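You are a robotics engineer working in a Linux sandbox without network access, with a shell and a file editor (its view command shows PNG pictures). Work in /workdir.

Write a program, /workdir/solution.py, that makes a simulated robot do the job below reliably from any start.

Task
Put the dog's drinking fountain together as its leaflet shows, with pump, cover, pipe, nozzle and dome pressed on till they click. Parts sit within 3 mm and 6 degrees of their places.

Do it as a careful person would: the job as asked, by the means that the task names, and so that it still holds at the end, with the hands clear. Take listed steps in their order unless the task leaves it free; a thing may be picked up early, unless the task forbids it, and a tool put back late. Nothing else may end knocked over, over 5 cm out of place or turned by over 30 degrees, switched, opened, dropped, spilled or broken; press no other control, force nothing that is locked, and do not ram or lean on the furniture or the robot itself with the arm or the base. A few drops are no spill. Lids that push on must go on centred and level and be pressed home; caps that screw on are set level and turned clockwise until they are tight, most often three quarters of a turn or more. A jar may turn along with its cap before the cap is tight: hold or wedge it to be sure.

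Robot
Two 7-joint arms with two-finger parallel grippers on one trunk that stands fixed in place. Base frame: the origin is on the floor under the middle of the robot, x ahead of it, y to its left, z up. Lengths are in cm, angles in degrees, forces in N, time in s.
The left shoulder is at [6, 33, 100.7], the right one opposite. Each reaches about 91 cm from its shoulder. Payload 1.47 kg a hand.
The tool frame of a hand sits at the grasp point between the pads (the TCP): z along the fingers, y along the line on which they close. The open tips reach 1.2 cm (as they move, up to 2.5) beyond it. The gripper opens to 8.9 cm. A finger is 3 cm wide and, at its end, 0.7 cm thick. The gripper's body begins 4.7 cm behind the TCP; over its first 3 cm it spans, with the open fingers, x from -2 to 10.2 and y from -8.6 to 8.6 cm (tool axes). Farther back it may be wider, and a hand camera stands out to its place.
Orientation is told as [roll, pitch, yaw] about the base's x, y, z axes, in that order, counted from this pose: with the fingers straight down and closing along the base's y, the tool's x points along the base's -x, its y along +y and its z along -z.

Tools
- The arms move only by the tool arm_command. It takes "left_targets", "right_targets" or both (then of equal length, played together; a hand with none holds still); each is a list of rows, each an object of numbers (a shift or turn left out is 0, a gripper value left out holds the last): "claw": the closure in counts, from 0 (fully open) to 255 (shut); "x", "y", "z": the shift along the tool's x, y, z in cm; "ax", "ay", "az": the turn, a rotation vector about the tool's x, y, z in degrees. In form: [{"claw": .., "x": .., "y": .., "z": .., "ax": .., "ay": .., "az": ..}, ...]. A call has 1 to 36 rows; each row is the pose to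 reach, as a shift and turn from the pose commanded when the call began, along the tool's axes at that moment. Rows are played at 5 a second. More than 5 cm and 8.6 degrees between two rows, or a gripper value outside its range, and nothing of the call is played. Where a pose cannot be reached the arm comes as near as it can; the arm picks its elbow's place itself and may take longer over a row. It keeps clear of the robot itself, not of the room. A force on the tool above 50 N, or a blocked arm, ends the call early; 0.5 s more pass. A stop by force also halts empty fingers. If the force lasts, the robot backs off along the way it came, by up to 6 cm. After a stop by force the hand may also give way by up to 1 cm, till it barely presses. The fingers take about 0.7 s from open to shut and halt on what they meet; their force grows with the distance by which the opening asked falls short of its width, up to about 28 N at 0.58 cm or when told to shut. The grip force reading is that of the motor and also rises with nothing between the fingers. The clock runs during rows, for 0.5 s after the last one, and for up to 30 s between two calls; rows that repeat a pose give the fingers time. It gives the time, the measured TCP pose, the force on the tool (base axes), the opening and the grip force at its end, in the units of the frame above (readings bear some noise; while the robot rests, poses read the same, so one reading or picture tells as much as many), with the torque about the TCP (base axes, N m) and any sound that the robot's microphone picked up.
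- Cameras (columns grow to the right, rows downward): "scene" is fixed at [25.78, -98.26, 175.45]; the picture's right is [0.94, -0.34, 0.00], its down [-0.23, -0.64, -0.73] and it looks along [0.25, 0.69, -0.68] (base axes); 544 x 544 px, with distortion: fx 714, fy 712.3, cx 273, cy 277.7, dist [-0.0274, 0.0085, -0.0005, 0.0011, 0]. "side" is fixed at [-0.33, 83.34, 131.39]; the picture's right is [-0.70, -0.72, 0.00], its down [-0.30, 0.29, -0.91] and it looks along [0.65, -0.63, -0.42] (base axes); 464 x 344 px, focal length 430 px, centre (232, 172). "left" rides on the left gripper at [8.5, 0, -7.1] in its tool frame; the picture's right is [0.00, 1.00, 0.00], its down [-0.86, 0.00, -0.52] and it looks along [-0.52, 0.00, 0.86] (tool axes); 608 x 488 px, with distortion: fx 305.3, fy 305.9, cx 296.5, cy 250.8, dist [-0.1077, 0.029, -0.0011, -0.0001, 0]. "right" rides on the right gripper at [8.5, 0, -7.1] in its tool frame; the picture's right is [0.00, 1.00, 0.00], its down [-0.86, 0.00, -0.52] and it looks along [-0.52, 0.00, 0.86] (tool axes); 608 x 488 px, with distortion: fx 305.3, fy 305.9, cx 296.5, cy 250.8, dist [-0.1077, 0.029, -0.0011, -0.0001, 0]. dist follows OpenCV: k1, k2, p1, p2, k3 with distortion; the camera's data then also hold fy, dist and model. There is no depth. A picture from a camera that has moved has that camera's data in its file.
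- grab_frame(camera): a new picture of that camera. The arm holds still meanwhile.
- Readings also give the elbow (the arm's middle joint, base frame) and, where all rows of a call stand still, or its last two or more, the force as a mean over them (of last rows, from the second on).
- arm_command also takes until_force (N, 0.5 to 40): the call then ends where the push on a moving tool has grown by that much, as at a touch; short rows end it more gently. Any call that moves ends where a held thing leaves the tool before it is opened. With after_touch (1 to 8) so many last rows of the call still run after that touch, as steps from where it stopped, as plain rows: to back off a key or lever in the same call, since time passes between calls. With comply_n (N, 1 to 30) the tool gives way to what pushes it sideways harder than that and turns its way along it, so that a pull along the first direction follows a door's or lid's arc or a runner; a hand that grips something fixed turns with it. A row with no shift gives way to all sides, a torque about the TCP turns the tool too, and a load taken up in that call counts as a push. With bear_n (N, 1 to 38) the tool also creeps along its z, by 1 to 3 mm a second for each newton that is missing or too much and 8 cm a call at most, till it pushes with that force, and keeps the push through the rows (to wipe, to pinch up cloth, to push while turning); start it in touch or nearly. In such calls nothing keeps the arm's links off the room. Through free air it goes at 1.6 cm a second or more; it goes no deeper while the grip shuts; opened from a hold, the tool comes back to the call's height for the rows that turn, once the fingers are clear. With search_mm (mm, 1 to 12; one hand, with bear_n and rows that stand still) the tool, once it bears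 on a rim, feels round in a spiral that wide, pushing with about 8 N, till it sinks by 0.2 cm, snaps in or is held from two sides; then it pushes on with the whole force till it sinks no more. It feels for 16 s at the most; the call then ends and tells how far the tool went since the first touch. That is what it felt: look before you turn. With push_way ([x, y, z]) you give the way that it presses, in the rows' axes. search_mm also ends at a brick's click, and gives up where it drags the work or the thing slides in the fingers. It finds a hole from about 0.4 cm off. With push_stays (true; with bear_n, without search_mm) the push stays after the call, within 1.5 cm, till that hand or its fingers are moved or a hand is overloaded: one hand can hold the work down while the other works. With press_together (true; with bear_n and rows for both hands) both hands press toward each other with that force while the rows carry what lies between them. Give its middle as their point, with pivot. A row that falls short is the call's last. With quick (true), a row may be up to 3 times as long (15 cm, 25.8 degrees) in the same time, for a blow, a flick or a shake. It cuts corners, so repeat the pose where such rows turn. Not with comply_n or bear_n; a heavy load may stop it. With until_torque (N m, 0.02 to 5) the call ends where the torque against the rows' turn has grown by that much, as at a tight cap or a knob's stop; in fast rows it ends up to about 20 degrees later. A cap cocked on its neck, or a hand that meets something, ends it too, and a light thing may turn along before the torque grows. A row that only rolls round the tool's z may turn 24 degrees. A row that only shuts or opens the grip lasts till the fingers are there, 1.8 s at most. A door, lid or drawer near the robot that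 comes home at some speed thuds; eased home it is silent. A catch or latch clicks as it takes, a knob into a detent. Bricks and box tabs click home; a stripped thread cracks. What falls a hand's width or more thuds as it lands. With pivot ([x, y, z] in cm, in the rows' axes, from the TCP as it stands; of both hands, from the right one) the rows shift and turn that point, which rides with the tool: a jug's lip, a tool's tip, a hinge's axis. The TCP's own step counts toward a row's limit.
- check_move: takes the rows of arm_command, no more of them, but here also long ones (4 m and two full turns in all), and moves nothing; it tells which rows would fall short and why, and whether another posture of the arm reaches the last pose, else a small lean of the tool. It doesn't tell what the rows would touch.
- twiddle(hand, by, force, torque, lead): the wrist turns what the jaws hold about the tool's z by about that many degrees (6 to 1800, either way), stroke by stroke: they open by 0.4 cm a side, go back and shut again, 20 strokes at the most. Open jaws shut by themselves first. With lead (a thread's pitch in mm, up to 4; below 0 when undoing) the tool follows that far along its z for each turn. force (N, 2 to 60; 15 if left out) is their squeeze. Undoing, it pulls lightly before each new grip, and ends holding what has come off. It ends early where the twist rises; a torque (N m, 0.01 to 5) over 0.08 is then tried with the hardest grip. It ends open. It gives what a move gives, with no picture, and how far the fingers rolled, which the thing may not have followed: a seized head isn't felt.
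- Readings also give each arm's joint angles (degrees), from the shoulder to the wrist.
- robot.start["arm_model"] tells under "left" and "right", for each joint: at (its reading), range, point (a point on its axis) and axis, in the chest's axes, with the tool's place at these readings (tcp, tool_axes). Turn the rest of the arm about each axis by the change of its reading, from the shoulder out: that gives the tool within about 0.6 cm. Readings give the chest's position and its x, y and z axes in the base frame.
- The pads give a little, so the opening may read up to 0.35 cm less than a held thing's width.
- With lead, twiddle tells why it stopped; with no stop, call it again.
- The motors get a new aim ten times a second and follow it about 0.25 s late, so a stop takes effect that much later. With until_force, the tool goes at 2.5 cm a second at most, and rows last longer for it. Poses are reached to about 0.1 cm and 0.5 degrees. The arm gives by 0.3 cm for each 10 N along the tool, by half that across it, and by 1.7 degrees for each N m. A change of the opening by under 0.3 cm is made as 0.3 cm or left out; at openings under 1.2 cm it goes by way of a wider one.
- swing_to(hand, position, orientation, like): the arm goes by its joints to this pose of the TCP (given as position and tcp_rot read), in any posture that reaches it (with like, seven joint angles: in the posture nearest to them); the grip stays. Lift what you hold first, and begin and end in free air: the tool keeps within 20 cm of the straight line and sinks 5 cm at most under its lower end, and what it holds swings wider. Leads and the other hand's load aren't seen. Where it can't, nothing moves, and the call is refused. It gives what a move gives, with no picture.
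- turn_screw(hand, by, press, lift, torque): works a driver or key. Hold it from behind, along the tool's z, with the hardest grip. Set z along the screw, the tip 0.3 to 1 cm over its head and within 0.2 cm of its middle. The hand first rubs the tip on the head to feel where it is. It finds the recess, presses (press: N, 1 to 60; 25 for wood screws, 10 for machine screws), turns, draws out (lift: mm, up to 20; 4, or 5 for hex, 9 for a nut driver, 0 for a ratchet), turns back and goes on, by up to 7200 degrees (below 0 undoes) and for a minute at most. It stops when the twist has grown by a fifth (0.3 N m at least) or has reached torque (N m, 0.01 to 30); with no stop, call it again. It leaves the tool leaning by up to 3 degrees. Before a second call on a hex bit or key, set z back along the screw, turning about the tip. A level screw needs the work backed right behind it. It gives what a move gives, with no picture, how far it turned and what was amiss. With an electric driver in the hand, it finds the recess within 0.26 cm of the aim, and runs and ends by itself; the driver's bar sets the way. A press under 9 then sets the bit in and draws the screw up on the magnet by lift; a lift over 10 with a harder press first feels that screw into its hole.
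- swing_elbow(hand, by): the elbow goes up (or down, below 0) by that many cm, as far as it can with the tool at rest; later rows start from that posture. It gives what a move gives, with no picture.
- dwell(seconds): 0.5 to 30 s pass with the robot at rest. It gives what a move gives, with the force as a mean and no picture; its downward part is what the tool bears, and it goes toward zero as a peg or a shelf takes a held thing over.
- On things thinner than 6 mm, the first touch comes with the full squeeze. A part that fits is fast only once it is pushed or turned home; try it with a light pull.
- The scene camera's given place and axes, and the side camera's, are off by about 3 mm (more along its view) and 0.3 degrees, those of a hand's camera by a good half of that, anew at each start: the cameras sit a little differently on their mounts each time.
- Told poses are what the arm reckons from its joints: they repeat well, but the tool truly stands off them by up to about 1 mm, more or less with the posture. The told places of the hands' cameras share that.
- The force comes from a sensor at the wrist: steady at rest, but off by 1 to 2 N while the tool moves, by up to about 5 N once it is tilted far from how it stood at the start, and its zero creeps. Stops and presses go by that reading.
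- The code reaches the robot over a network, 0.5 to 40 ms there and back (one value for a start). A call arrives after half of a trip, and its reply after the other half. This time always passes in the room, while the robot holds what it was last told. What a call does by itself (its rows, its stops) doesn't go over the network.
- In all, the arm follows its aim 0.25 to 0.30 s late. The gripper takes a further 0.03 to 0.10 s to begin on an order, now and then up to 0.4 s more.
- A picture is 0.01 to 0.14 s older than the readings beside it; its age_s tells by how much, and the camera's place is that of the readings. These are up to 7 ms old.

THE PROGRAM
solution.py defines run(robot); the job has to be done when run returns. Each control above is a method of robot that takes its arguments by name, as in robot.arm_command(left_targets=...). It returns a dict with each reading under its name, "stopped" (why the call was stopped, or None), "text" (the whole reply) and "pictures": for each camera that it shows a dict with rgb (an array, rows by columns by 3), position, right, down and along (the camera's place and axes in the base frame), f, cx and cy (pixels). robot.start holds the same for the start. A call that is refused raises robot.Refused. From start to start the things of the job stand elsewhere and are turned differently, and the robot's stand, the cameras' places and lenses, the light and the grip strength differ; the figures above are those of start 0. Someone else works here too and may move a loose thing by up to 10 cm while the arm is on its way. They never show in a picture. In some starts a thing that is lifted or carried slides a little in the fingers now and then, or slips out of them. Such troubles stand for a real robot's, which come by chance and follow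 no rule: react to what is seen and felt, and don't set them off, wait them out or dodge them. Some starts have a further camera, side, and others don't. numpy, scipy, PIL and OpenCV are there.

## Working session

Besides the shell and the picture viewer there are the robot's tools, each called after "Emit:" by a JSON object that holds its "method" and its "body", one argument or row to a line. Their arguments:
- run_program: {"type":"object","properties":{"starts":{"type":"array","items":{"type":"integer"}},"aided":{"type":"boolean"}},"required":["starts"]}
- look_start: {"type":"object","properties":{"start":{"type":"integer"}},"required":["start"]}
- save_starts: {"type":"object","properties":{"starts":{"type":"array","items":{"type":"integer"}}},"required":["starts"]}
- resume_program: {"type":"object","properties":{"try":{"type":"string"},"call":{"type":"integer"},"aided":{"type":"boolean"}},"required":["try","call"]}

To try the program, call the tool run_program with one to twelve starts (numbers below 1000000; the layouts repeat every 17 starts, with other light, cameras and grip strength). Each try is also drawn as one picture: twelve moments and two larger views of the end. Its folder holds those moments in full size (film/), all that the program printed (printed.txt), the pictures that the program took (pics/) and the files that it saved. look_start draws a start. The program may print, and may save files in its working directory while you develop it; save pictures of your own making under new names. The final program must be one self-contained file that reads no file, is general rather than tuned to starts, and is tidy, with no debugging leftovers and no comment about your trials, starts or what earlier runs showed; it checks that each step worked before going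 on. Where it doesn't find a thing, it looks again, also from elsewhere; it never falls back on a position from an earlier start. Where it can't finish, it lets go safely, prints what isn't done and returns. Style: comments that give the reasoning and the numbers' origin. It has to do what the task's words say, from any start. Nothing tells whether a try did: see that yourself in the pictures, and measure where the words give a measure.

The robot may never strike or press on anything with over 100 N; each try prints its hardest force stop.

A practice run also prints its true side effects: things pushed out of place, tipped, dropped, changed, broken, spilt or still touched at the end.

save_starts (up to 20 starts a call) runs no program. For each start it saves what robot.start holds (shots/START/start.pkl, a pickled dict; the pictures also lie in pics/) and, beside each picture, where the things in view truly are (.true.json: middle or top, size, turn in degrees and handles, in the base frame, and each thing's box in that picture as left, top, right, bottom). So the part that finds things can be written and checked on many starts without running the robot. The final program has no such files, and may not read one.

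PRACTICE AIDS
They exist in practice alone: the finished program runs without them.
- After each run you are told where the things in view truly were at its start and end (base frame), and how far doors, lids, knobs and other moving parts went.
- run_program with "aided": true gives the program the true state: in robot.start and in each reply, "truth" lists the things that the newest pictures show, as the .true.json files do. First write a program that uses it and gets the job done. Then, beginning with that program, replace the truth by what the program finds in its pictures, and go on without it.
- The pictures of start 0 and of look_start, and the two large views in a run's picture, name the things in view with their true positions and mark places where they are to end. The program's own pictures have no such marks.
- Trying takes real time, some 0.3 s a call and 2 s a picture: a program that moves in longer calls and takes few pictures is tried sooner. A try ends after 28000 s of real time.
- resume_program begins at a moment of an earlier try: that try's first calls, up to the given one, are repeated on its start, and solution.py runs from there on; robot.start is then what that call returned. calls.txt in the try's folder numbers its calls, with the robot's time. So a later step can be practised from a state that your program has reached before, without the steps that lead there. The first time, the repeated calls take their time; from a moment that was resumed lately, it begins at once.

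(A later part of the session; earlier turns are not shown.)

Emit:
{"method": "run_program", "body": {
  "starts": [26,1,5,7,8,16,19,0,3,10,13,15],
  "aided": true
}}

```text
start 26: the program ran to its end; ended at 96 s after 34 calls; force stops 0; side effects: none; picture: runs/020_start26/film.png
truly, at the start (base frame, cm): fountain basin middle [69.1, -2.2, 77.1], turned -88.0 degrees; impeller middle [56.1, 42.0, 75.3], turned -116.0 degrees; foam sleeve middle [54.1, -35.9, 75.7], turned -49.0 degrees; slotted tower middle [67.3, 36.5, 78.0], turned -15.0 degrees; filter holder middle [76.1, 18.1, 75.5], turned -63.0 degrees; charcoal filter middle [70.5, -24.8, 74.9], turned -81.0 degrees; charcoal filter middle [69.0, -48.5, 74.9], turned 21.0 degrees; steel drinking plate middle [86.6, -37.8, 75.2], turned 139.0 degrees; pump middle [55.1, -20.6, 75.6], turned -9.0 degrees; pump cover middle [57.9, -27.0, 75.6], turned -163.0 degrees; riser pipe middle [54.7, 24.9, 79.1], turned -90.0 degrees; nozzle middle [74.6, 34.2, 75.3], turned 154.0 degrees; splash dome middle [49.9, 7.5, 75.0], turned -158.0 degrees; peg stand middle [54.7, 24.9, 75.9], turned -90.0 degrees
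truly, at the end (base frame, cm): fountain basin middle [69.1, -2.2, 77.1], turned -88.0 degrees; impeller middle [56.1, 42.0, 75.3], turned -116.0 degrees; foam sleeve middle [54.1, -35.9, 75.7], turned -49.0 degrees; slotted tower middle [67.3, 36.5, 78.0], turned -15.0 degrees; filter holder middle [76.1, 18.1, 75.5], turned -63.0 degrees; charcoal filter middle [70.5, -24.8, 74.9], turned -81.0 degrees; charcoal filter middle [69.0, -48.5, 74.9], turned 21.0 degrees; steel drinking plate middle [86.6, -37.8, 75.2], turned 139.0 degrees; pump middle [55.1, -20.6, 75.6], turned -9.0 degrees; pump cover middle [57.9, -27.0, 75.6], turned -163.0 degrees; riser pipe middle [54.7, 24.9, 79.1], turned -90.0 degrees; nozzle middle [74.6, 34.2, 75.3], turned 154.0 degrees; splash dome middle [49.9, 7.5, 75.0], turned -158.0 degrees
Traceback (most recent call last):
  File "solution.py", line 1851, in run
    try: _run(robot)
         ~~~~^^^^^^^
  File "solution.py", line 1766, in run
    job.assemble(step)
    ~~~~~~~~~~~~^^^^^^
  File "solution.py", line 1739, in assemble
    site = self.pick(scene.of_kind(kind)[0])
  File "solution.py", line 1577, in pick
    self.review(thing)
    ~~~~~~~~~~~^^^^^^^
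  File "solution.py", line 1546, in review
    gone = scene.sift(picture, target) + scene.stack[:scene.shows_gap(scene.stack[0], picture)]
                                         ~~~~~~~~~~~^^^^^^^^^^^^^^^^^^^^^^^^^^^^^^^^^^^^^^^^^^^
TypeError: slice indices must be integers or None or have an __index__ method

{'arm_command': 182.8, 'grab_frame': 10.1, 'swing_to': 9.6, 'check_move': 5.6} real 477 cpu 59 mounts [array([-0.04,  0.13, -0.02]), array([-0.27,  0.07, -0.09])] level 74.01025373976556

start 1: the program ran to its end; ended at 99 s after 33 calls; force stops 0; side effects: none; picture: runs/020_start1/film.png
truly, at the start (base frame, cm): fountain basin middle [70.6, 4.2, 77.1], turned -98.0 degrees; impeller middle [77.5, 25.2, 75.3], turned 27.0 degrees; foam sleeve middle [52.3, -35.1, 75.7], turned 165.0 degrees; slotted tower middle [53.8, 5.7, 78.0], turned 15.0 degrees; filter holder middle [67.0, 24.4, 75.5], turned 169.0 degrees; charcoal filter middle [57.1, -16.2, 74.9], turned -35.0 degrees; charcoal filter middle [72.9, -42.3, 74.9], turned -17.0 degrees; steel drinking plate middle [87.0, -23.3, 75.2], turned 127.0 degrees; pump middle [69.5, -32.6, 75.6], turned -136.0 degrees; pump cover middle [60.0, -29.9, 75.6], turned -50.0 degrees; riser pipe middle [53.7, 23.9, 79.1], turned -91.0 degrees; nozzle middle [62.4, 35.2, 75.3], turned 173.0 degrees; splash dome middle [81.4, 42.7, 75.0], turned 124.0 degrees; peg stand middle [53.7, 23.9, 75.9], turned -91.0 degrees
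truly, at the end (base frame, cm): fountain basin middle [70.6, 4.2, 77.1], turned -98.0 degrees; impeller middle [77.5, 25.2, 75.3], turned 27.0 degrees; foam sleeve middle [52.3, -35.1, 75.7], turned 165.0 degrees; slotted tower middle [53.8, 5.7, 78.0], turned 15.0 degrees; filter holder middle [67.0, 24.4, 75.5], turned 169.0 degrees; charcoal filter middle [57.1, -16.2, 74.9], turned -35.0 degrees; charcoal filter middle [72.9, -42.3, 74.9], turned -17.0 degrees; steel drinking plate middle [87.0, -23.3, 75.2], turned 127.0 degrees; pump middle [69.5, -32.6, 75.6], turned -136.0 degrees; pump cover middle [60.0, -29.9, 75.6], turned -50.0 degrees; riser pipe middle [53.7, 23.9, 79.1], turned -91.0 degrees; nozzle middle [62.4, 35.2, 75.3], turned 173.0 degrees; splash dome middle [81.4, 42.7, 75.0], turned 124.0 degrees
Traceback (most recent call last):
  File "solution.py", line 1851, in run
    try: _run(robot)
         ~~~~^^^^^^^
  File "solution.py", line 1766, in run
    job.assemble(step)
    ~~~~~~~~~~~~^^^^^^
  File "solution.py", line 1739, in assemble
    site = self.pick(scene.of_kind(kind)[0])
  File "solution.py", line 1577, in pick
    self.review(thing)
    ~~~~~~~~~~~^^^^^^^
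  File "solution.py", line 1546, in review
    gone = scene.sift(picture, target) + scene.stack[:scene.shows_gap(scene.stack[0], picture)]
                                         ~~~~~~~~~~~^^^^^^^^^^^^^^^^^^^^^^^^^^^^^^^^^^^^^^^^^^^
TypeError: slice indices must be integers or None or have an __index__ method

{'arm_command': 188.8, 'grab_frame': 11.5, 'check_move': 2.8} real 436 cpu 57 mounts [array([-0.15, -0.18, -0.12]), array([-0.03, -0.02, -0.07])] level 74.07025373976556

start 5: the program ran to its end; ended at 108 s after 34 calls; force stops 0; side effects: none; picture: runs/020_start5/film.png
truly, at the start (base frame, cm): fountain basin middle [68.5, 9.2, 77.1], turned -5.0 degrees; impeller middle [53.2, 25.7, 76.1], turned -9.0 degrees; foam sleeve middle [51.8, -30.8, 75.7], turned 167.0 degrees; slotted tower middle [67.5, 26.7, 78.0], turned 171.0 degrees; filter holder middle [71.0, 42.3, 75.5], turned -166.0 degrees; charcoal filter middle [45.4, 10.1, 74.9], turned 60.0 degrees; charcoal filter middle [62.3, -23.0, 74.9], turned 52.0 degrees; steel drinking plate middle [80.7, -20.2, 75.2], turned 108.0 degrees; pump middle [72.3, -35.2, 75.6], turned -68.0 degrees; pump cover middle [57.5, -10.6, 75.6], turned -165.0 degrees; riser pipe middle [53.8, 32.1, 79.1], turned -75.0 degrees; nozzle middle [63.2, 28.4, 75.3], turned 89.0 degrees; splash dome middle [84.0, 31.5, 75.0], turned -93.0 degrees
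truly, at the end (base frame, cm): fountain basin middle [68.5, 9.2, 77.1], turned -5.0 degrees; impeller middle [53.2, 25.7, 76.1], turned -9.0 degrees; foam sleeve middle [51.8, -30.8, 75.7], turned 167.0 degrees; slotted tower middle [67.5, 26.7, 78.0], turned 171.0 degrees; filter holder middle [71.0, 42.3, 75.5], turned -166.0 degrees; charcoal filter middle [45.4, 10.1, 74.9], turned 60.0 degrees; charcoal filter middle [62.3, -23.0, 74.9], turned 52.0 degrees; steel drinking plate middle [80.7, -20.2, 75.2], turned 108.0 degrees; pump middle [72.3, -35.2, 75.6], turned -68.0 degrees; pump cover middle [57.5, -10.6, 75.6], turned -165.0 degrees; riser pipe middle [53.8, 32.1, 79.1], turned -75.0 degrees; nozzle middle [63.2, 28.4, 75.3], turned 89.0 degrees; splash dome middle [84.0, 31.5, 75.0], turned -93.0 degrees; pot of basil middle [101.0, -51.0, 86.5], turned -160.0 degrees; peg stand middle [53.8, 32.1, 75.9], turned -75.0 degrees
Traceback (most recent call last):
  File "solution.py", line 1851, in run
    try: _run(robot)
         ~~~~^^^^^^^
  File "solution.py", line 1766, in run
    job.assemble(step)
    ~~~~~~~~~~~~^^^^^^
  File "solution.py", line 1739, in assemble
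    site = self.pick(scene.of_kind(kind)[0])
  File "solution.py", line 1577, in pick
    self.review(thing)
    ~~~~~~~~~~~^^^^^^^
  File "solution.py", line 1546, in review
    gone = scene.sift(picture, target) + scene.stack[:scene.shows_gap(scene.stack[0], picture)]
                                         ~~~~~~~~~~~^^^^^^^^^^^^^^^^^^^^^^^^^^^^^^^^^^^^^^^^^^^
TypeError: slice indices must be integers or None or have an __index__ method

{'arm_command': 209.4, 'grab_frame': 10.9, 'check_move': 16.6} real 517 cpu 69 mounts [array([ 0.11, -0.07,  0.16]), array([ 0.26, -0.03, -0.09])] level 74.07025373976556

start 7: the program ran to its end; ended at 98 s after 34 calls; force stops 0; side effects: none; picture: runs/020_start7/film.png
truly, at the start (base frame, cm): fountain basin middle [66.9, 9.6, 77.1], turned -84.0 degrees; impeller middle [47.4, 27.1, 75.3], turned -102.0 degrees; foam sleeve middle [44.7, -16.2, 75.7], turned 59.0 degrees; slotted tower middle [63.6, 27.7, 78.0], turned -55.0 degrees; filter holder middle [72.7, 49.3, 75.5], turned 65.0 degrees; charcoal filter middle [46.5, 0.9, 74.9], turned 127.0 degrees; charcoal filter middle [64.3, -37.4, 74.9], turned -60.0 degrees; steel drinking plate middle [65.7, -15.6, 75.2], turned -86.0 degrees; pump middle [48.3, 19.9, 75.6], turned -113.0 degrees; pump cover middle [51.6, -27.5, 75.6], turned -150.0 degrees; riser pipe middle [53.4, 34.7, 79.1], turned -87.0 degrees; nozzle middle [48.6, 42.3, 75.8], turned -177.0 degrees; splash dome middle [79.5, 28.8, 75.0], turned 127.0 degrees; peg stand middle [53.4, 34.7, 75.9], turned -87.0 degrees
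truly, at the end (base frame, cm): fountain basin middle [66.9, 9.6, 77.1], turned -84.0 degrees; impeller middle [47.4, 27.1, 75.3], turned -102.0 degrees; foam sleeve middle [44.7, -16.2, 75.7], turned 59.0 degrees; slotted tower middle [63.6, 27.7, 78.0], turned -55.0 degrees; filter holder middle [72.7, 49.3, 75.5], turned 65.0 degrees; charcoal filter middle [51.8, -2.4, 74.9], turned 128.0 degrees; charcoal filter middle [64.3, -37.4, 74.9], turned -60.0 degrees; steel drinking plate middle [65.7, -15.6, 75.2], turned -86.0 degrees; pump middle [48.3, 19.9, 75.6], turned -113.0 degrees; pump cover middle [51.6, -27.5, 75.6], turned -150.0 degrees; riser pipe middle [53.4, 34.7, 79.1], turned -87.0 degrees; nozzle middle [48.6, 42.3, 75.8], turned -177.0 degrees; splash dome middle [79.5, 28.8, 75.0], turned 127.0 degrees; peg stand middle [53.4, 34.7, 75.9], turned -87.0 degrees
Traceback (most recent call last):
  File "solution.py", line 1851, in run
    try: _run(robot)
         ~~~~^^^^^^^
  File "solution.py", line 1766, in run
    job.assemble(step)
    ~~~~~~~~~~~~^^^^^^
  File "solution.py", line 1739, in assemble
    site = self.pick(scene.of_kind(kind)[0])
  File "solution.py", line 1577, in pick
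    self.review(thing)
    ~~~~~~~~~~~^^^^^^^
  File "solution.py", line 1546, in review
    gone = scene.sift(picture, target) + scene.stack[:scene.shows_gap(scene.stack[0], picture)]
                                         ~~~~~~~~~~~^^^^^^^^^^^^^^^^^^^^^^^^^^^^^^^^^^^^^^^^^^^
TypeError: slice indices must be integers or None or have an __index__ method

{'arm_command': 186.2, 'grab_frame': 11.9, 'check_move': 7.1} real 438 cpu 56 mounts [array([ 0.11,  0.14, -0.02]), array([-0.18, -0.02,  0.34])] level 74.05025373976557

start 8: the program ran to its end; ended at 105 s after 34 calls; force stops 0; side effects: none; picture: runs/020_start8/film.png
truly, at the start (base frame, cm): fountain basin middle [66.2, -1.7, 77.1], turned -87.0 degrees; impeller middle [69.2, 24.8, 75.3], turned 173.0 degrees; foam sleeve middle [62.4, -45.8, 75.7], turned 160.0 degrees; slotted tower middle [52.4, 47.2, 78.0], turned -71.0 degrees; filter holder middle [67.3, 43.5, 75.5], turned -134.0 degrees; charcoal filter middle [49.7, -10.2, 74.9], turned -88.0 degrees; charcoal filter middle [48.0, -27.5, 74.9], turned -101.0 degrees; steel drinking plate middle [75.1, -32.7, 75.2], turned 162.0 degrees; pump middle [55.8, -28.1, 75.6], turned 176.0 degrees; pump cover middle [78.9, -18.4, 75.6], turned -28.0 degrees; riser pipe middle [52.0, 24.9, 79.1], turned -97.0 degrees; nozzle middle [48.0, 2.2, 75.3], turned -121.0 degrees; splash dome middle [72.6, 18.2, 75.0], turned 89.0 degrees; peg stand middle [52.0, 24.9, 75.9], turned -97.0 degrees
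truly, at the end (base frame, cm): fountain basin middle [66.2, -1.7, 77.1], turned -87.0 degrees; impeller middle [69.2, 24.8, 75.3], turned 173.0 degrees; foam sleeve middle [62.4, -45.8, 75.7], turned 160.0 degrees; slotted tower middle [52.4, 47.2, 78.0], turned -71.0 degrees; filter holder middle [67.3, 43.5, 75.5], turned -134.0 degrees; charcoal filter middle [49.7, -10.2, 74.9], turned -88.0 degrees; charcoal filter middle [48.0, -27.5, 74.9], turned -101.0 degrees; steel drinking plate middle [75.1, -32.7, 75.2], turned 162.0 degrees; pump middle [55.8, -28.1, 75.6], turned 176.0 degrees; pump cover middle [78.9, -18.4, 75.6], turned -28.0 degrees; riser pipe middle [52.0, 24.9, 79.1], turned -97.0 degrees; nozzle middle [48.0, 2.2, 75.3], turned -121.0 degrees; splash dome middle [72.6, 18.2, 75.0], turned 89.0 degrees
Traceback (most recent call last):
  File "solution.py", line 1851, in run
    try: _run(robot)
         ~~~~^^^^^^^
  File "solution.py", line 1766, in run
    job.assemble(step)
    ~~~~~~~~~~~~^^^^^^
  File "solution.py", line 1739, in assemble
    site = self.pick(scene.of_kind(kind)[0])
  File "solution.py", line 1577, in pick
    self.review(thing)
    ~~~~~~~~~~~^^^^^^^
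  File "solution.py", line 1546, in review
    gone = scene.sift(picture, target) + scene.stack[:scene.shows_gap(scene.stack[0], picture)]
                                         ~~~~~~~~~~~^^^^^^^^^^^^^^^^^^^^^^^^^^^^^^^^^^^^^^^^^^^
TypeError: slice indices must be integers or None or have an __index__ method

{'arm_command': 216.0, 'grab_frame': 10.7, 'check_move': 2.8} real 488 cpu 55 mounts [array([-0.13, -0.31,  0.12]), array([-0.14,  0.03,  0.17])] level 74.16129419855577

start 16: the program ran to its end; ended at 95 s after 33 calls; force stops 0; side effects: none; picture: runs/020_start16/film.png
truly, at the start (base frame, cm): fountain basin middle [65.0, 17.0, 77.1], turned -90.0 degrees; impeller middle [72.0, 35.3, 75.3], turned 106.0 degrees; foam sleeve middle [53.2, -19.0, 75.7], turned 28.0 degrees; slotted tower middle [49.6, 21.1, 78.0], turned -101.0 degrees; filter holder middle [67.7, 57.5, 75.5], turned 148.0 degrees; charcoal filter middle [54.1, -3.3, 74.9], turned -12.0 degrees; charcoal filter middle [57.3, -30.5, 74.9], turned -163.0 degrees; steel drinking plate middle [70.3, -10.7, 75.2], turned 88.0 degrees; pump middle [81.1, 7.4, 75.6], turned 111.0 degrees; pump cover middle [48.1, -11.4, 75.6], turned 78.0 degrees; riser pipe middle [51.7, 44.9, 79.1], turned -98.0 degrees; nozzle middle [51.2, 29.8, 75.3], turned 36.0 degrees; splash dome middle [81.8, 28.9, 75.0], turned 143.0 degrees; peg stand middle [51.7, 44.9, 75.9], turned -98.0 degrees
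truly, at the end (base frame, cm): fountain basin middle [65.0, 17.0, 77.1], turned -90.0 degrees; impeller middle [72.0, 35.3, 75.3], turned 106.0 degrees; foam sleeve middle [53.2, -19.0, 75.7], turned 28.0 degrees; slotted tower middle [49.6, 21.1, 78.0], turned -101.0 degrees; filter holder middle [67.7, 57.5, 75.5], turned 148.0 degrees; charcoal filter middle [54.1, -3.3, 74.9], turned -12.0 degrees; charcoal filter middle [57.3, -30.5, 74.9], turned -163.0 degrees; steel drinking plate middle [70.3, -10.7, 75.2], turned 88.0 degrees; pump middle [81.1, 7.4, 75.6], turned 111.0 degrees; pump cover middle [48.1, -11.4, 75.6], turned 78.0 degrees; riser pipe middle [51.7, 44.9, 79.1], turned -98.0 degrees; nozzle middle [51.2, 29.8, 75.3], turned 36.0 degrees; splash dome middle [81.8, 28.9, 75.0], turned 143.0 degrees; fountain leaflet middle [100.5, 14.2, 87.3], turned -91.0 degrees
Traceback (most recent call last):
  File "solution.py", line 1851, in run
    try: _run(robot)
         ~~~~^^^^^^^
  File "solution.py", line 1766, in run
    job.assemble(step)
    ~~~~~~~~~~~~^^^^^^
  File "solution.py", line 1739, in assemble
    site = self.pick(scene.of_kind(kind)[0])
  File "solution.py", line 1577, in pick
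    self.review(thing)
    ~~~~~~~~~~~^^^^^^^
  File "solution.py", line 1546, in review
    gone = scene.sift(picture, target) + scene.stack[:scene.shows_gap(scene.stack[0], picture)]
                                         ~~~~~~~~~~~^^^^^^^^^^^^^^^^^^^^^^^^^^^^^^^^^^^^^^^^^^^
TypeError: slice indices must be integers or None or have an __index__ method

{'arm_command': 178.1, 'grab_frame': 12.8, 'check_move': 5.1} real 422 cpu 54 mounts [array([-0.21,  0.16,  0.17]), array([-0.13, -0.19,  0.12])] level 74.06025373976556

start 19: the program ran to its end; ended at 86 s after 31 calls; force stops 0; side effects: none; picture: runs/020_start19/film.png
truly, at the start (base frame, cm): fountain basin middle [70.6, 6.5, 77.1], turned -9.0 degrees; impeller middle [53.9, 6.0, 75.3], turned -154.0 degrees; foam sleeve middle [50.9, -21.3, 75.7], turned 32.0 degrees; slotted tower middle [84.2, 28.8, 78.0], turned -155.0 degrees; filter holder middle [68.1, 46.8, 75.5], turned 157.0 degrees; charcoal filter middle [61.4, -13.8, 74.9], turned 97.0 degrees; charcoal filter middle [59.2, -37.7, 74.9], turned -101.0 degrees; steel drinking plate middle [76.1, -14.5, 75.2], turned 74.0 degrees; pump middle [79.6, -30.1, 75.6], turned 47.0 degrees; pump cover middle [48.4, -4.4, 75.6], turned 135.0 degrees; riser pipe middle [49.4, 30.2, 79.1], turned -83.0 degrees; nozzle middle [62.2, 26.6, 75.3], turned 169.0 degrees; splash dome middle [61.9, 34.5, 75.0], turned 161.0 degrees; peg stand middle [49.4, 30.2, 75.9], turned -83.0 degrees
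truly, at the end (base frame, cm): fountain basin middle [70.6, 6.5, 77.1], turned -9.0 degrees; impeller middle [53.9, 6.0, 75.3], turned -154.0 degrees; foam sleeve middle [50.9, -21.3, 75.7], turned 32.0 degrees; slotted tower middle [84.2, 28.8, 78.0], turned -155.0 degrees; filter holder middle [68.1, 46.8, 75.5], turned 157.0 degrees; charcoal filter middle [61.4, -13.8, 74.9], turned 97.0 degrees; charcoal filter middle [59.2, -37.7, 74.9], turned -101.0 degrees; steel drinking plate middle [76.1, -14.5, 75.2], turned 74.0 degrees; pump middle [79.6, -30.1, 75.6], turned 47.0 degrees; pump cover middle [48.4, -4.4, 75.6], turned 135.0 degrees; riser pipe middle [49.4, 30.2, 79.1], turned -83.0 degrees; nozzle middle [62.2, 26.6, 75.3], turned 169.0 degrees; splash dome middle [61.9, 34.5, 75.0], turned 161.0 degrees; pot of basil middle [101.0, -51.0, 86.5], turned -160.0 degrees; fountain leaflet middle [101.4, 7.0, 87.3], turned -90.0 degrees; peg stand middle [49.4, 30.2, 75.9], turned -83.0 degrees
Traceback (most recent call last):
  File "solution.py", line 1851, in run
    try: _run(robot)
         ~~~~^^^^^^^
  File "solution.py", line 1766, in run
    job.assemble(step)
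    ~~~~~~~~~~~~^^^^^^
  File "solution.py", line 1739, in assemble
    site = self.pick(scene.of_kind(kind)[0])
  File "solution.py", line 1577, in pick
    self.review(thing)
    ~~~~~~~~~~~^^^^^^^
  File "solution.py", line 1546, in review
    gone = scene.sift(picture, target) + scene.stack[:scene.shows_gap(scene.stack[0], picture)]
                                         ~~~~~~~~~~~^^^^^^^^^^^^^^^^^^^^^^^^^^^^^^^^^^^^^^^^^^^
TypeError: slice indices must be integers or None or have an __index__ method

{'arm_command': 125.5, 'grab_frame': 10.2, 'check_move': 51.2} real 476 cpu 61 mounts [array([-0.01,  0.06, -0.1 ]), array([-0.21, -0.05,  0.33])] level 74.07025373976556

start 0: the program ran to its end; ended at 92 s after 33 calls; force stops 0; side effects: none; picture: runs/020_start0/film.png
truly, at the start (base frame, cm): fountain basin middle [76.1, 12.1, 77.1], turned 78.0 degrees; impeller middle [63.3, 34.9, 75.3], turned -136.0 degrees; foam sleeve middle [72.9, -30.5, 75.7], turned -67.0 degrees; slotted tower middle [53.6, 17.7, 78.0], turned -70.0 degrees; filter holder middle [74.3, 50.6, 75.5], turned 152.0 degrees; charcoal filter middle [60.8, -37.5, 74.9], turned 88.0 degrees; charcoal filter middle [50.6, -34.6, 74.9], turned -17.0 degrees; steel drinking plate middle [75.8, -16.2, 75.2], turned -45.0 degrees; pump middle [50.7, -5.6, 75.6], turned 8.0 degrees; pump cover middle [55.3, -14.5, 75.6], turned -63.0 degrees; riser pipe middle [52.1, 35.9, 79.1], turned -72.0 degrees; nozzle middle [60.8, 5.7, 75.3], turned -100.0 degrees; splash dome middle [73.8, 37.0, 75.0], turned 61.0 degrees; peg stand middle [52.1, 35.9, 75.9], turned -72.0 degrees
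truly, at the end (base frame, cm): fountain basin middle [76.1, 12.1, 77.1], turned 78.0 degrees; impeller middle [63.3, 34.9, 75.3], turned -136.0 degrees; foam sleeve middle [72.9, -30.5, 75.7], turned -67.0 degrees; slotted tower middle [53.6, 17.7, 78.0], turned -70.0 degrees; filter holder middle [74.3, 50.6, 75.5], turned 152.0 degrees; charcoal filter middle [60.8, -37.5, 74.9], turned 88.0 degrees; charcoal filter middle [50.6, -34.6, 74.9], turned -17.0 degrees; steel drinking plate middle [75.8, -16.2, 75.2], turned -45.0 degrees; pump middle [50.7, -5.6, 75.6], turned 8.0 degrees; pump cover middle [55.3, -14.5, 75.6], turned -63.0 degrees; riser pipe middle [52.1, 35.9, 79.1], turned -72.0 degrees; nozzle middle [60.8, 5.7, 75.3], turned -100.0 degrees; splash dome middle [73.8, 37.0, 75.0], turned 61.0 degrees; peg stand middle [52.1, 35.9, 75.9], turned -72.0 degrees
Traceback (most recent call last):
  File "solution.py", line 1851, in run
    try: _run(robot)
         ~~~~^^^^^^^
  File "solution.py", line 1766, in run
    job.assemble(step)
    ~~~~~~~~~~~~^^^^^^
  File "solution.py", line 1739, in assemble
    site = self.pick(scene.of_kind(kind)[0])
  File "solution.py", line 1577, in pick
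    self.review(thing)
    ~~~~~~~~~~~^^^^^^^
  File "solution.py", line 1546, in review
    gone = scene.sift(picture, target) + scene.stack[:scene.shows_gap(scene.stack[0], picture)]
                                         ~~~~~~~~~~~^^^^^^^^^^^^^^^^^^^^^^^^^^^^^^^^^^^^^^^^^^^
TypeError: slice indices must be integers or None or have an __index__ method

{'arm_command': 174.8, 'grab_frame': 12.4, 'check_move': 6.1} real 439 cpu 57 mounts [array([-0.1 , -0.08,  0.04]), array([-0.13, -0.15, -0.2 ])] level 74.04025373976556

start 3: the program ran to its end; ended at 100 s after 35 calls; force stops 0; side effects: none; picture: runs/020_start3/film.png
truly, at the start (base frame, cm): fountain basin middle [66.1, 1.5, 77.1], turned -94.0 degrees; impeller middle [56.7, 38.1, 75.3], turned -91.0 degrees; foam sleeve middle [54.4, -37.3, 75.7], turned -69.0 degrees; slotted tower middle [62.8, 24.0, 78.0], turned 59.0 degrees; filter holder middle [84.1, 39.8, 75.5], turned 146.0 degrees; charcoal filter middle [60.0, -21.6, 74.9], turned -70.0 degrees; charcoal filter middle [64.4, -43.5, 74.9], turned 89.0 degrees; steel drinking plate middle [74.9, -25.3, 75.2], turned 169.0 degrees; pump middle [51.9, -14.4, 75.6], turned 4.0 degrees; pump cover middle [44.4, -0.7, 75.6], turned 30.0 degrees; riser pipe middle [48.7, 20.0, 79.1], turned -93.0 degrees; nozzle middle [53.5, 44.4, 75.3], turned 18.0 degrees; splash dome middle [91.3, 21.1, 75.0], turned 153.0 degrees; peg stand middle [48.7, 20.0, 75.9], turned -93.0 degrees
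truly, at the end (base frame, cm): fountain basin middle [66.1, 1.5, 77.1], turned -94.0 degrees; impeller middle [56.7, 38.1, 75.3], turned -91.0 degrees; foam sleeve middle [54.4, -37.3, 75.7], turned -69.0 degrees; slotted tower middle [62.8, 24.0, 78.0], turned 59.0 degrees; filter holder middle [84.1, 39.8, 75.5], turned 146.0 degrees; charcoal filter middle [60.0, -21.6, 74.9], turned -70.0 degrees; charcoal filter middle [64.4, -43.5, 74.9], turned 89.0 degrees; steel drinking plate middle [74.9, -25.3, 75.2], turned 169.0 degrees; pump middle [51.9, -14.4, 75.6], turned 4.0 degrees; pump cover middle [44.4, -0.7, 75.6], turned 30.0 degrees; riser pipe middle [48.7, 20.0, 79.1], turned -93.0 degrees; nozzle middle [53.5, 44.4, 75.3], turned 18.0 degrees; splash dome middle [91.3, 21.1, 75.0], turned 153.0 degrees; peg stand middle [48.7, 20.0, 75.9], turned -93.0 degrees; fountain leaflet middle [95.3, -8.7, 87.3], turned -93.0 degrees
Traceback (most recent call last):
  File "solution.py", line 1851, in run
    try: _run(robot)
         ~~~~^^^^^^^
  File "solution.py", line 1766, in run
    job.assemble(step)
    ~~~~~~~~~~~~^^^^^^
  File "solution.py", line 1739, in assemble
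    site = self.pick(scene.of_kind(kind)[0])
  File "solution.py", line 1577, in pick
    self.review(thing)
    ~~~~~~~~~~~^^^^^^^
  File "solution.py", line 1546, in review
    gone = scene.sift(picture, target) + scene.stack[:scene.shows_gap(scene.stack[0], picture)]
                                         ~~~~~~~~~~~^^^^^^^^^^^^^^^^^^^^^^^^^^^^^^^^^^^^^^^^^^^
TypeError: slice indices must be integers or None or have an __index__ method

{'arm_command': 201.0, 'grab_frame': 12.9, 'check_move': 5.8} real 497 cpu 69 mounts [array([-0.06, -0.18,  0.13]), array([ 0.13,  0.09, -0.13])] level 74.09025373976556

start 10: the program ran to its end; ended at 82 s after 30 calls; force stops 0; side effects: none; picture: runs/020_start10/film.png
truly, at the start (base frame, cm): fountain basin middle [65.0, 2.0, 77.1], turned -90.0 degrees; impeller middle [49.2, 43.5, 75.3], turned 173.0 degrees; foam sleeve middle [64.9, -28.9, 75.7], turned 20.0 degrees; slotted tower middle [70.4, 17.6, 78.0], turned 89.0 degrees; filter holder middle [75.7, 31.5, 75.5], turned 89.0 degrees; charcoal filter middle [47.7, -24.3, 74.9], turned 63.0 degrees; charcoal filter middle [59.4, -41.9, 74.9], turned -155.0 degrees; steel drinking plate middle [79.3, -17.8, 75.2], turned -98.0 degrees; pump middle [58.6, -17.1, 75.6], turned 109.0 degrees; pump cover middle [49.8, -38.7, 75.6], turned 73.0 degrees; riser pipe middle [53.1, 28.9, 79.1], turned -88.0 degrees; nozzle middle [52.5, 35.9, 76.1], turned -98.0 degrees; splash dome middle [83.3, 14.2, 75.0], turned 29.0 degrees; peg stand middle [53.1, 28.9, 75.9], turned -88.0 degrees
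truly, at the end (base frame, cm): fountain basin middle [65.0, 2.0, 77.1], turned -90.0 degrees; impeller middle [49.2, 43.5, 75.3], turned 173.0 degrees; foam sleeve middle [64.9, -28.9, 75.7], turned 20.0 degrees; slotted tower middle [70.4, 17.6, 78.0], turned 89.0 degrees; filter holder middle [75.7, 31.5, 75.5], turned 89.0 degrees; charcoal filter middle [47.7, -24.3, 74.9], turned 63.0 degrees; charcoal filter middle [59.4, -41.9, 74.9], turned -155.0 degrees; steel drinking plate middle [79.3, -17.8, 75.2], turned -98.0 degrees; pump middle [58.6, -17.1, 75.6], turned 109.0 degrees; pump cover middle [49.8, -38.7, 75.6], turned 73.0 degrees; riser pipe middle [53.1, 28.9, 79.1], turned -88.0 degrees; nozzle middle [52.5, 35.9, 76.1], turned -98.0 degrees; splash dome middle [83.3, 14.2, 75.0], turned 29.0 degrees; fountain leaflet middle [101.8, -8.7, 87.3], turned -90.0 degrees; peg stand middle [53.1, 28.9, 75.9], turned -88.0 degrees
Traceback (most recent call last):
  File "solution.py", line 1851, in run
    try: _run(robot)
         ~~~~^^^^^^^
  File "solution.py", line 1766, in run
    job.assemble(step)
    ~~~~~~~~~~~~^^^^^^
  File "solution.py", line 1739, in assemble
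    site = self.pick(scene.of_kind(kind)[0])
  File "solution.py", line 1577, in pick
    self.review(thing)
    ~~~~~~~~~~~^^^^^^^
  File "solution.py", line 1546, in review
    gone = scene.sift(picture, target) + scene.stack[:scene.shows_gap(scene.stack[0], picture)]
                                         ~~~~~~~~~~~^^^^^^^^^^^^^^^^^^^^^^^^^^^^^^^^^^^^^^^^^^^
TypeError: slice indices must be integers or None or have an __index__ method

{'arm_command': 113.2, 'grab_frame': 11.9, 'check_move': 53.7} real 459 cpu 58 mounts [array([-0.1 , -0.09, -0.03]), array([ 0.45,  0.19, -0.12])] level 74.05025373976557

start 13: the program ran to its end; ended at 143 s after 48 calls; force stops 0; side effects: none; picture: runs/020_start13/film.png
truly, at the start (base frame, cm): fountain basin middle [68.5, -1.3, 77.1], turned -81.0 degrees; impeller middle [47.3, 16.3, 76.1], turned 27.0 degrees; foam sleeve middle [61.8, -31.6, 75.7], turned -166.0 degrees; slotted tower middle [50.7, 2.9, 78.0], turned 27.0 degrees; filter holder middle [66.4, 36.3, 75.5], turned 45.0 degrees; charcoal filter middle [59.4, -19.6, 74.9], turned 174.0 degrees; charcoal filter middle [56.9, -47.0, 74.9], turned -164.0 degrees; steel drinking plate middle [79.3, -33.2, 75.2], turned 11.0 degrees; pump middle [52.2, -6.1, 75.6], turned -50.0 degrees; pump cover middle [46.9, -30.7, 75.6], turned -172.0 degrees; riser pipe middle [50.0, 24.6, 79.1], turned -87.0 degrees; nozzle middle [47.6, -13.0, 75.3], turned 95.0 degrees; splash dome middle [85.7, -5.8, 75.0], turned -33.0 degrees; peg stand middle [50.0, 24.6, 75.9], turned -87.0 degrees
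truly, at the end (base frame, cm): fountain basin middle [68.5, -1.3, 77.1], turned -81.0 degrees; impeller middle [47.3, 16.3, 76.1], turned 27.0 degrees; foam sleeve middle [61.8, -31.6, 75.7], turned -166.0 degrees; slotted tower middle [50.7, 2.9, 78.0], turned 27.0 degrees; filter holder middle [66.4, 36.3, 75.5], turned 45.0 degrees; charcoal filter middle [59.4, -19.6, 74.9], turned 174.0 degrees; charcoal filter middle [56.9, -47.0, 74.9], turned -164.0 degrees; steel drinking plate middle [79.3, -33.2, 75.2], turned 11.0 degrees; pump middle [52.2, -6.1, 75.6], turned -50.0 degrees; pump cover middle [46.9, -30.7, 75.6], turned -172.0 degrees; riser pipe middle [50.0, 24.6, 79.1], turned -87.0 degrees; nozzle middle [47.6, -13.0, 75.3], turned 95.0 degrees; splash dome middle [85.7, -5.8, 75.0], turned -33.0 degrees; peg stand middle [50.0, 24.6, 75.9], turned -87.0 degrees
Traceback (most recent call last):
  File "solution.py", line 1851, in run
    try: _run(robot)
         ~~~~^^^^^^^
  File "solution.py", line 1766, in run
    job.assemble(step)
    ~~~~~~~~~~~~^^^^^^
  File "solution.py", line 1739, in assemble
    site = self.pick(scene.of_kind(kind)[0])
  File "solution.py", line 1577, in pick
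    self.review(thing)
    ~~~~~~~~~~~^^^^^^^
  File "solution.py", line 1546, in review
    gone = scene.sift(picture, target) + scene.stack[:scene.shows_gap(scene.stack[0], picture)]
                                         ~~~~~~~~~~~^^^^^^^^^^^^^^^^^^^^^^^^^^^^^^^^^^^^^^^^^^^
TypeError: slice indices must be integers or None or have an __index__ method

{'arm_command': 285.3, 'grab_frame': 18.7, 'swing_to': 19.8, 'check_move': 1.1} real 600 cpu 65 mounts [array([-0.05,  0.29,  0.27]), array([-0.07, -0.04, -0.38])] level 73.99025373976556

start 15: the program ran to its end; ended at 93 s after 34 calls; force stops 0; side effects: none; picture: runs/020_start15/film.png
truly, at the start (base frame, cm): fountain basin middle [64.6, 7.6, 77.1], turned -92.0 degrees; impeller middle [82.7, 20.3, 75.3], turned 123.0 degrees; foam sleeve middle [48.5, -34.5, 75.7], turned -117.0 degrees; slotted tower middle [62.9, 23.8, 78.0], turned -93.0 degrees; filter holder middle [68.0, 35.4, 75.5], turned 176.0 degrees; charcoal filter middle [53.7, -21.4, 74.9], turned -171.0 degrees; charcoal filter middle [63.7, -33.2, 74.9], turned -9.0 degrees; steel drinking plate middle [73.3, -13.1, 75.2], turned 108.0 degrees; pump middle [50.0, 13.5, 75.6], turned 129.0 degrees; pump cover middle [58.6, -11.5, 75.6], turned 124.0 degrees; riser pipe middle [51.3, 32.6, 79.1], turned -83.0 degrees; nozzle middle [58.1, 32.1, 75.3], turned -2.0 degrees; splash dome middle [75.9, 24.3, 75.0], turned 117.0 degrees; peg stand middle [51.3, 32.6, 75.9], turned -83.0 degrees
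truly, at the end (base frame, cm): fountain basin middle [64.6, 7.6, 77.1], turned -92.0 degrees; impeller middle [82.7, 20.3, 75.3], turned 123.0 degrees; foam sleeve middle [48.5, -34.5, 75.7], turned -117.0 degrees; slotted tower middle [62.9, 23.8, 78.0], turned -93.0 degrees; filter holder middle [68.0, 35.4, 75.5], turned 176.0 degrees; charcoal filter middle [53.7, -21.4, 74.9], turned -171.0 degrees; charcoal filter middle [63.7, -33.2, 74.9], turned -9.0 degrees; steel drinking plate middle [73.3, -13.1, 75.2], turned 108.0 degrees; pump middle [50.0, 13.5, 75.6], turned 129.0 degrees; pump cover middle [58.6, -11.5, 75.6], turned 124.0 degrees; riser pipe middle [51.3, 32.6, 79.1], turned -83.0 degrees; nozzle middle [58.1, 32.1, 75.3], turned -2.0 degrees; splash dome middle [75.9, 24.3, 75.0], turned 117.0 degrees; peg stand middle [51.3, 32.6, 75.9], turned -83.0 degrees
Traceback (most recent call last):
  File "solution.py", line 1851, in run
    try: _run(robot)
         ~~~~^^^^^^^
  File "solution.py", line 1766, in run
    job.assemble(step)
    ~~~~~~~~~~~~^^^^^^
  File "solution.py", line 1739, in assemble
    site = self.pick(scene.of_kind(kind)[0])
  File "solution.py", line 1577, in pick
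    self.review(thing)
    ~~~~~~~~~~~^^^^^^^
  File "solution.py", line 1546, in review
    gone = scene.sift(picture, target) + scene.stack[:scene.shows_gap(scene.stack[0], picture)]
                                         ~~~~~~~~~~~^^^^^^^^^^^^^^^^^^^^^^^^^^^^^^^^^^^^^^^^^^^
TypeError: slice indices must be integers or None or have an __index__ method

{'arm_command': 185.5, 'grab_frame': 11.0, 'check_move': 5.1} real 473 cpu 61 mounts [array([-0.13,  0.02, -0.04]), array([ 0.21, -0.04, -0.45])] level 74.05025373976557
```

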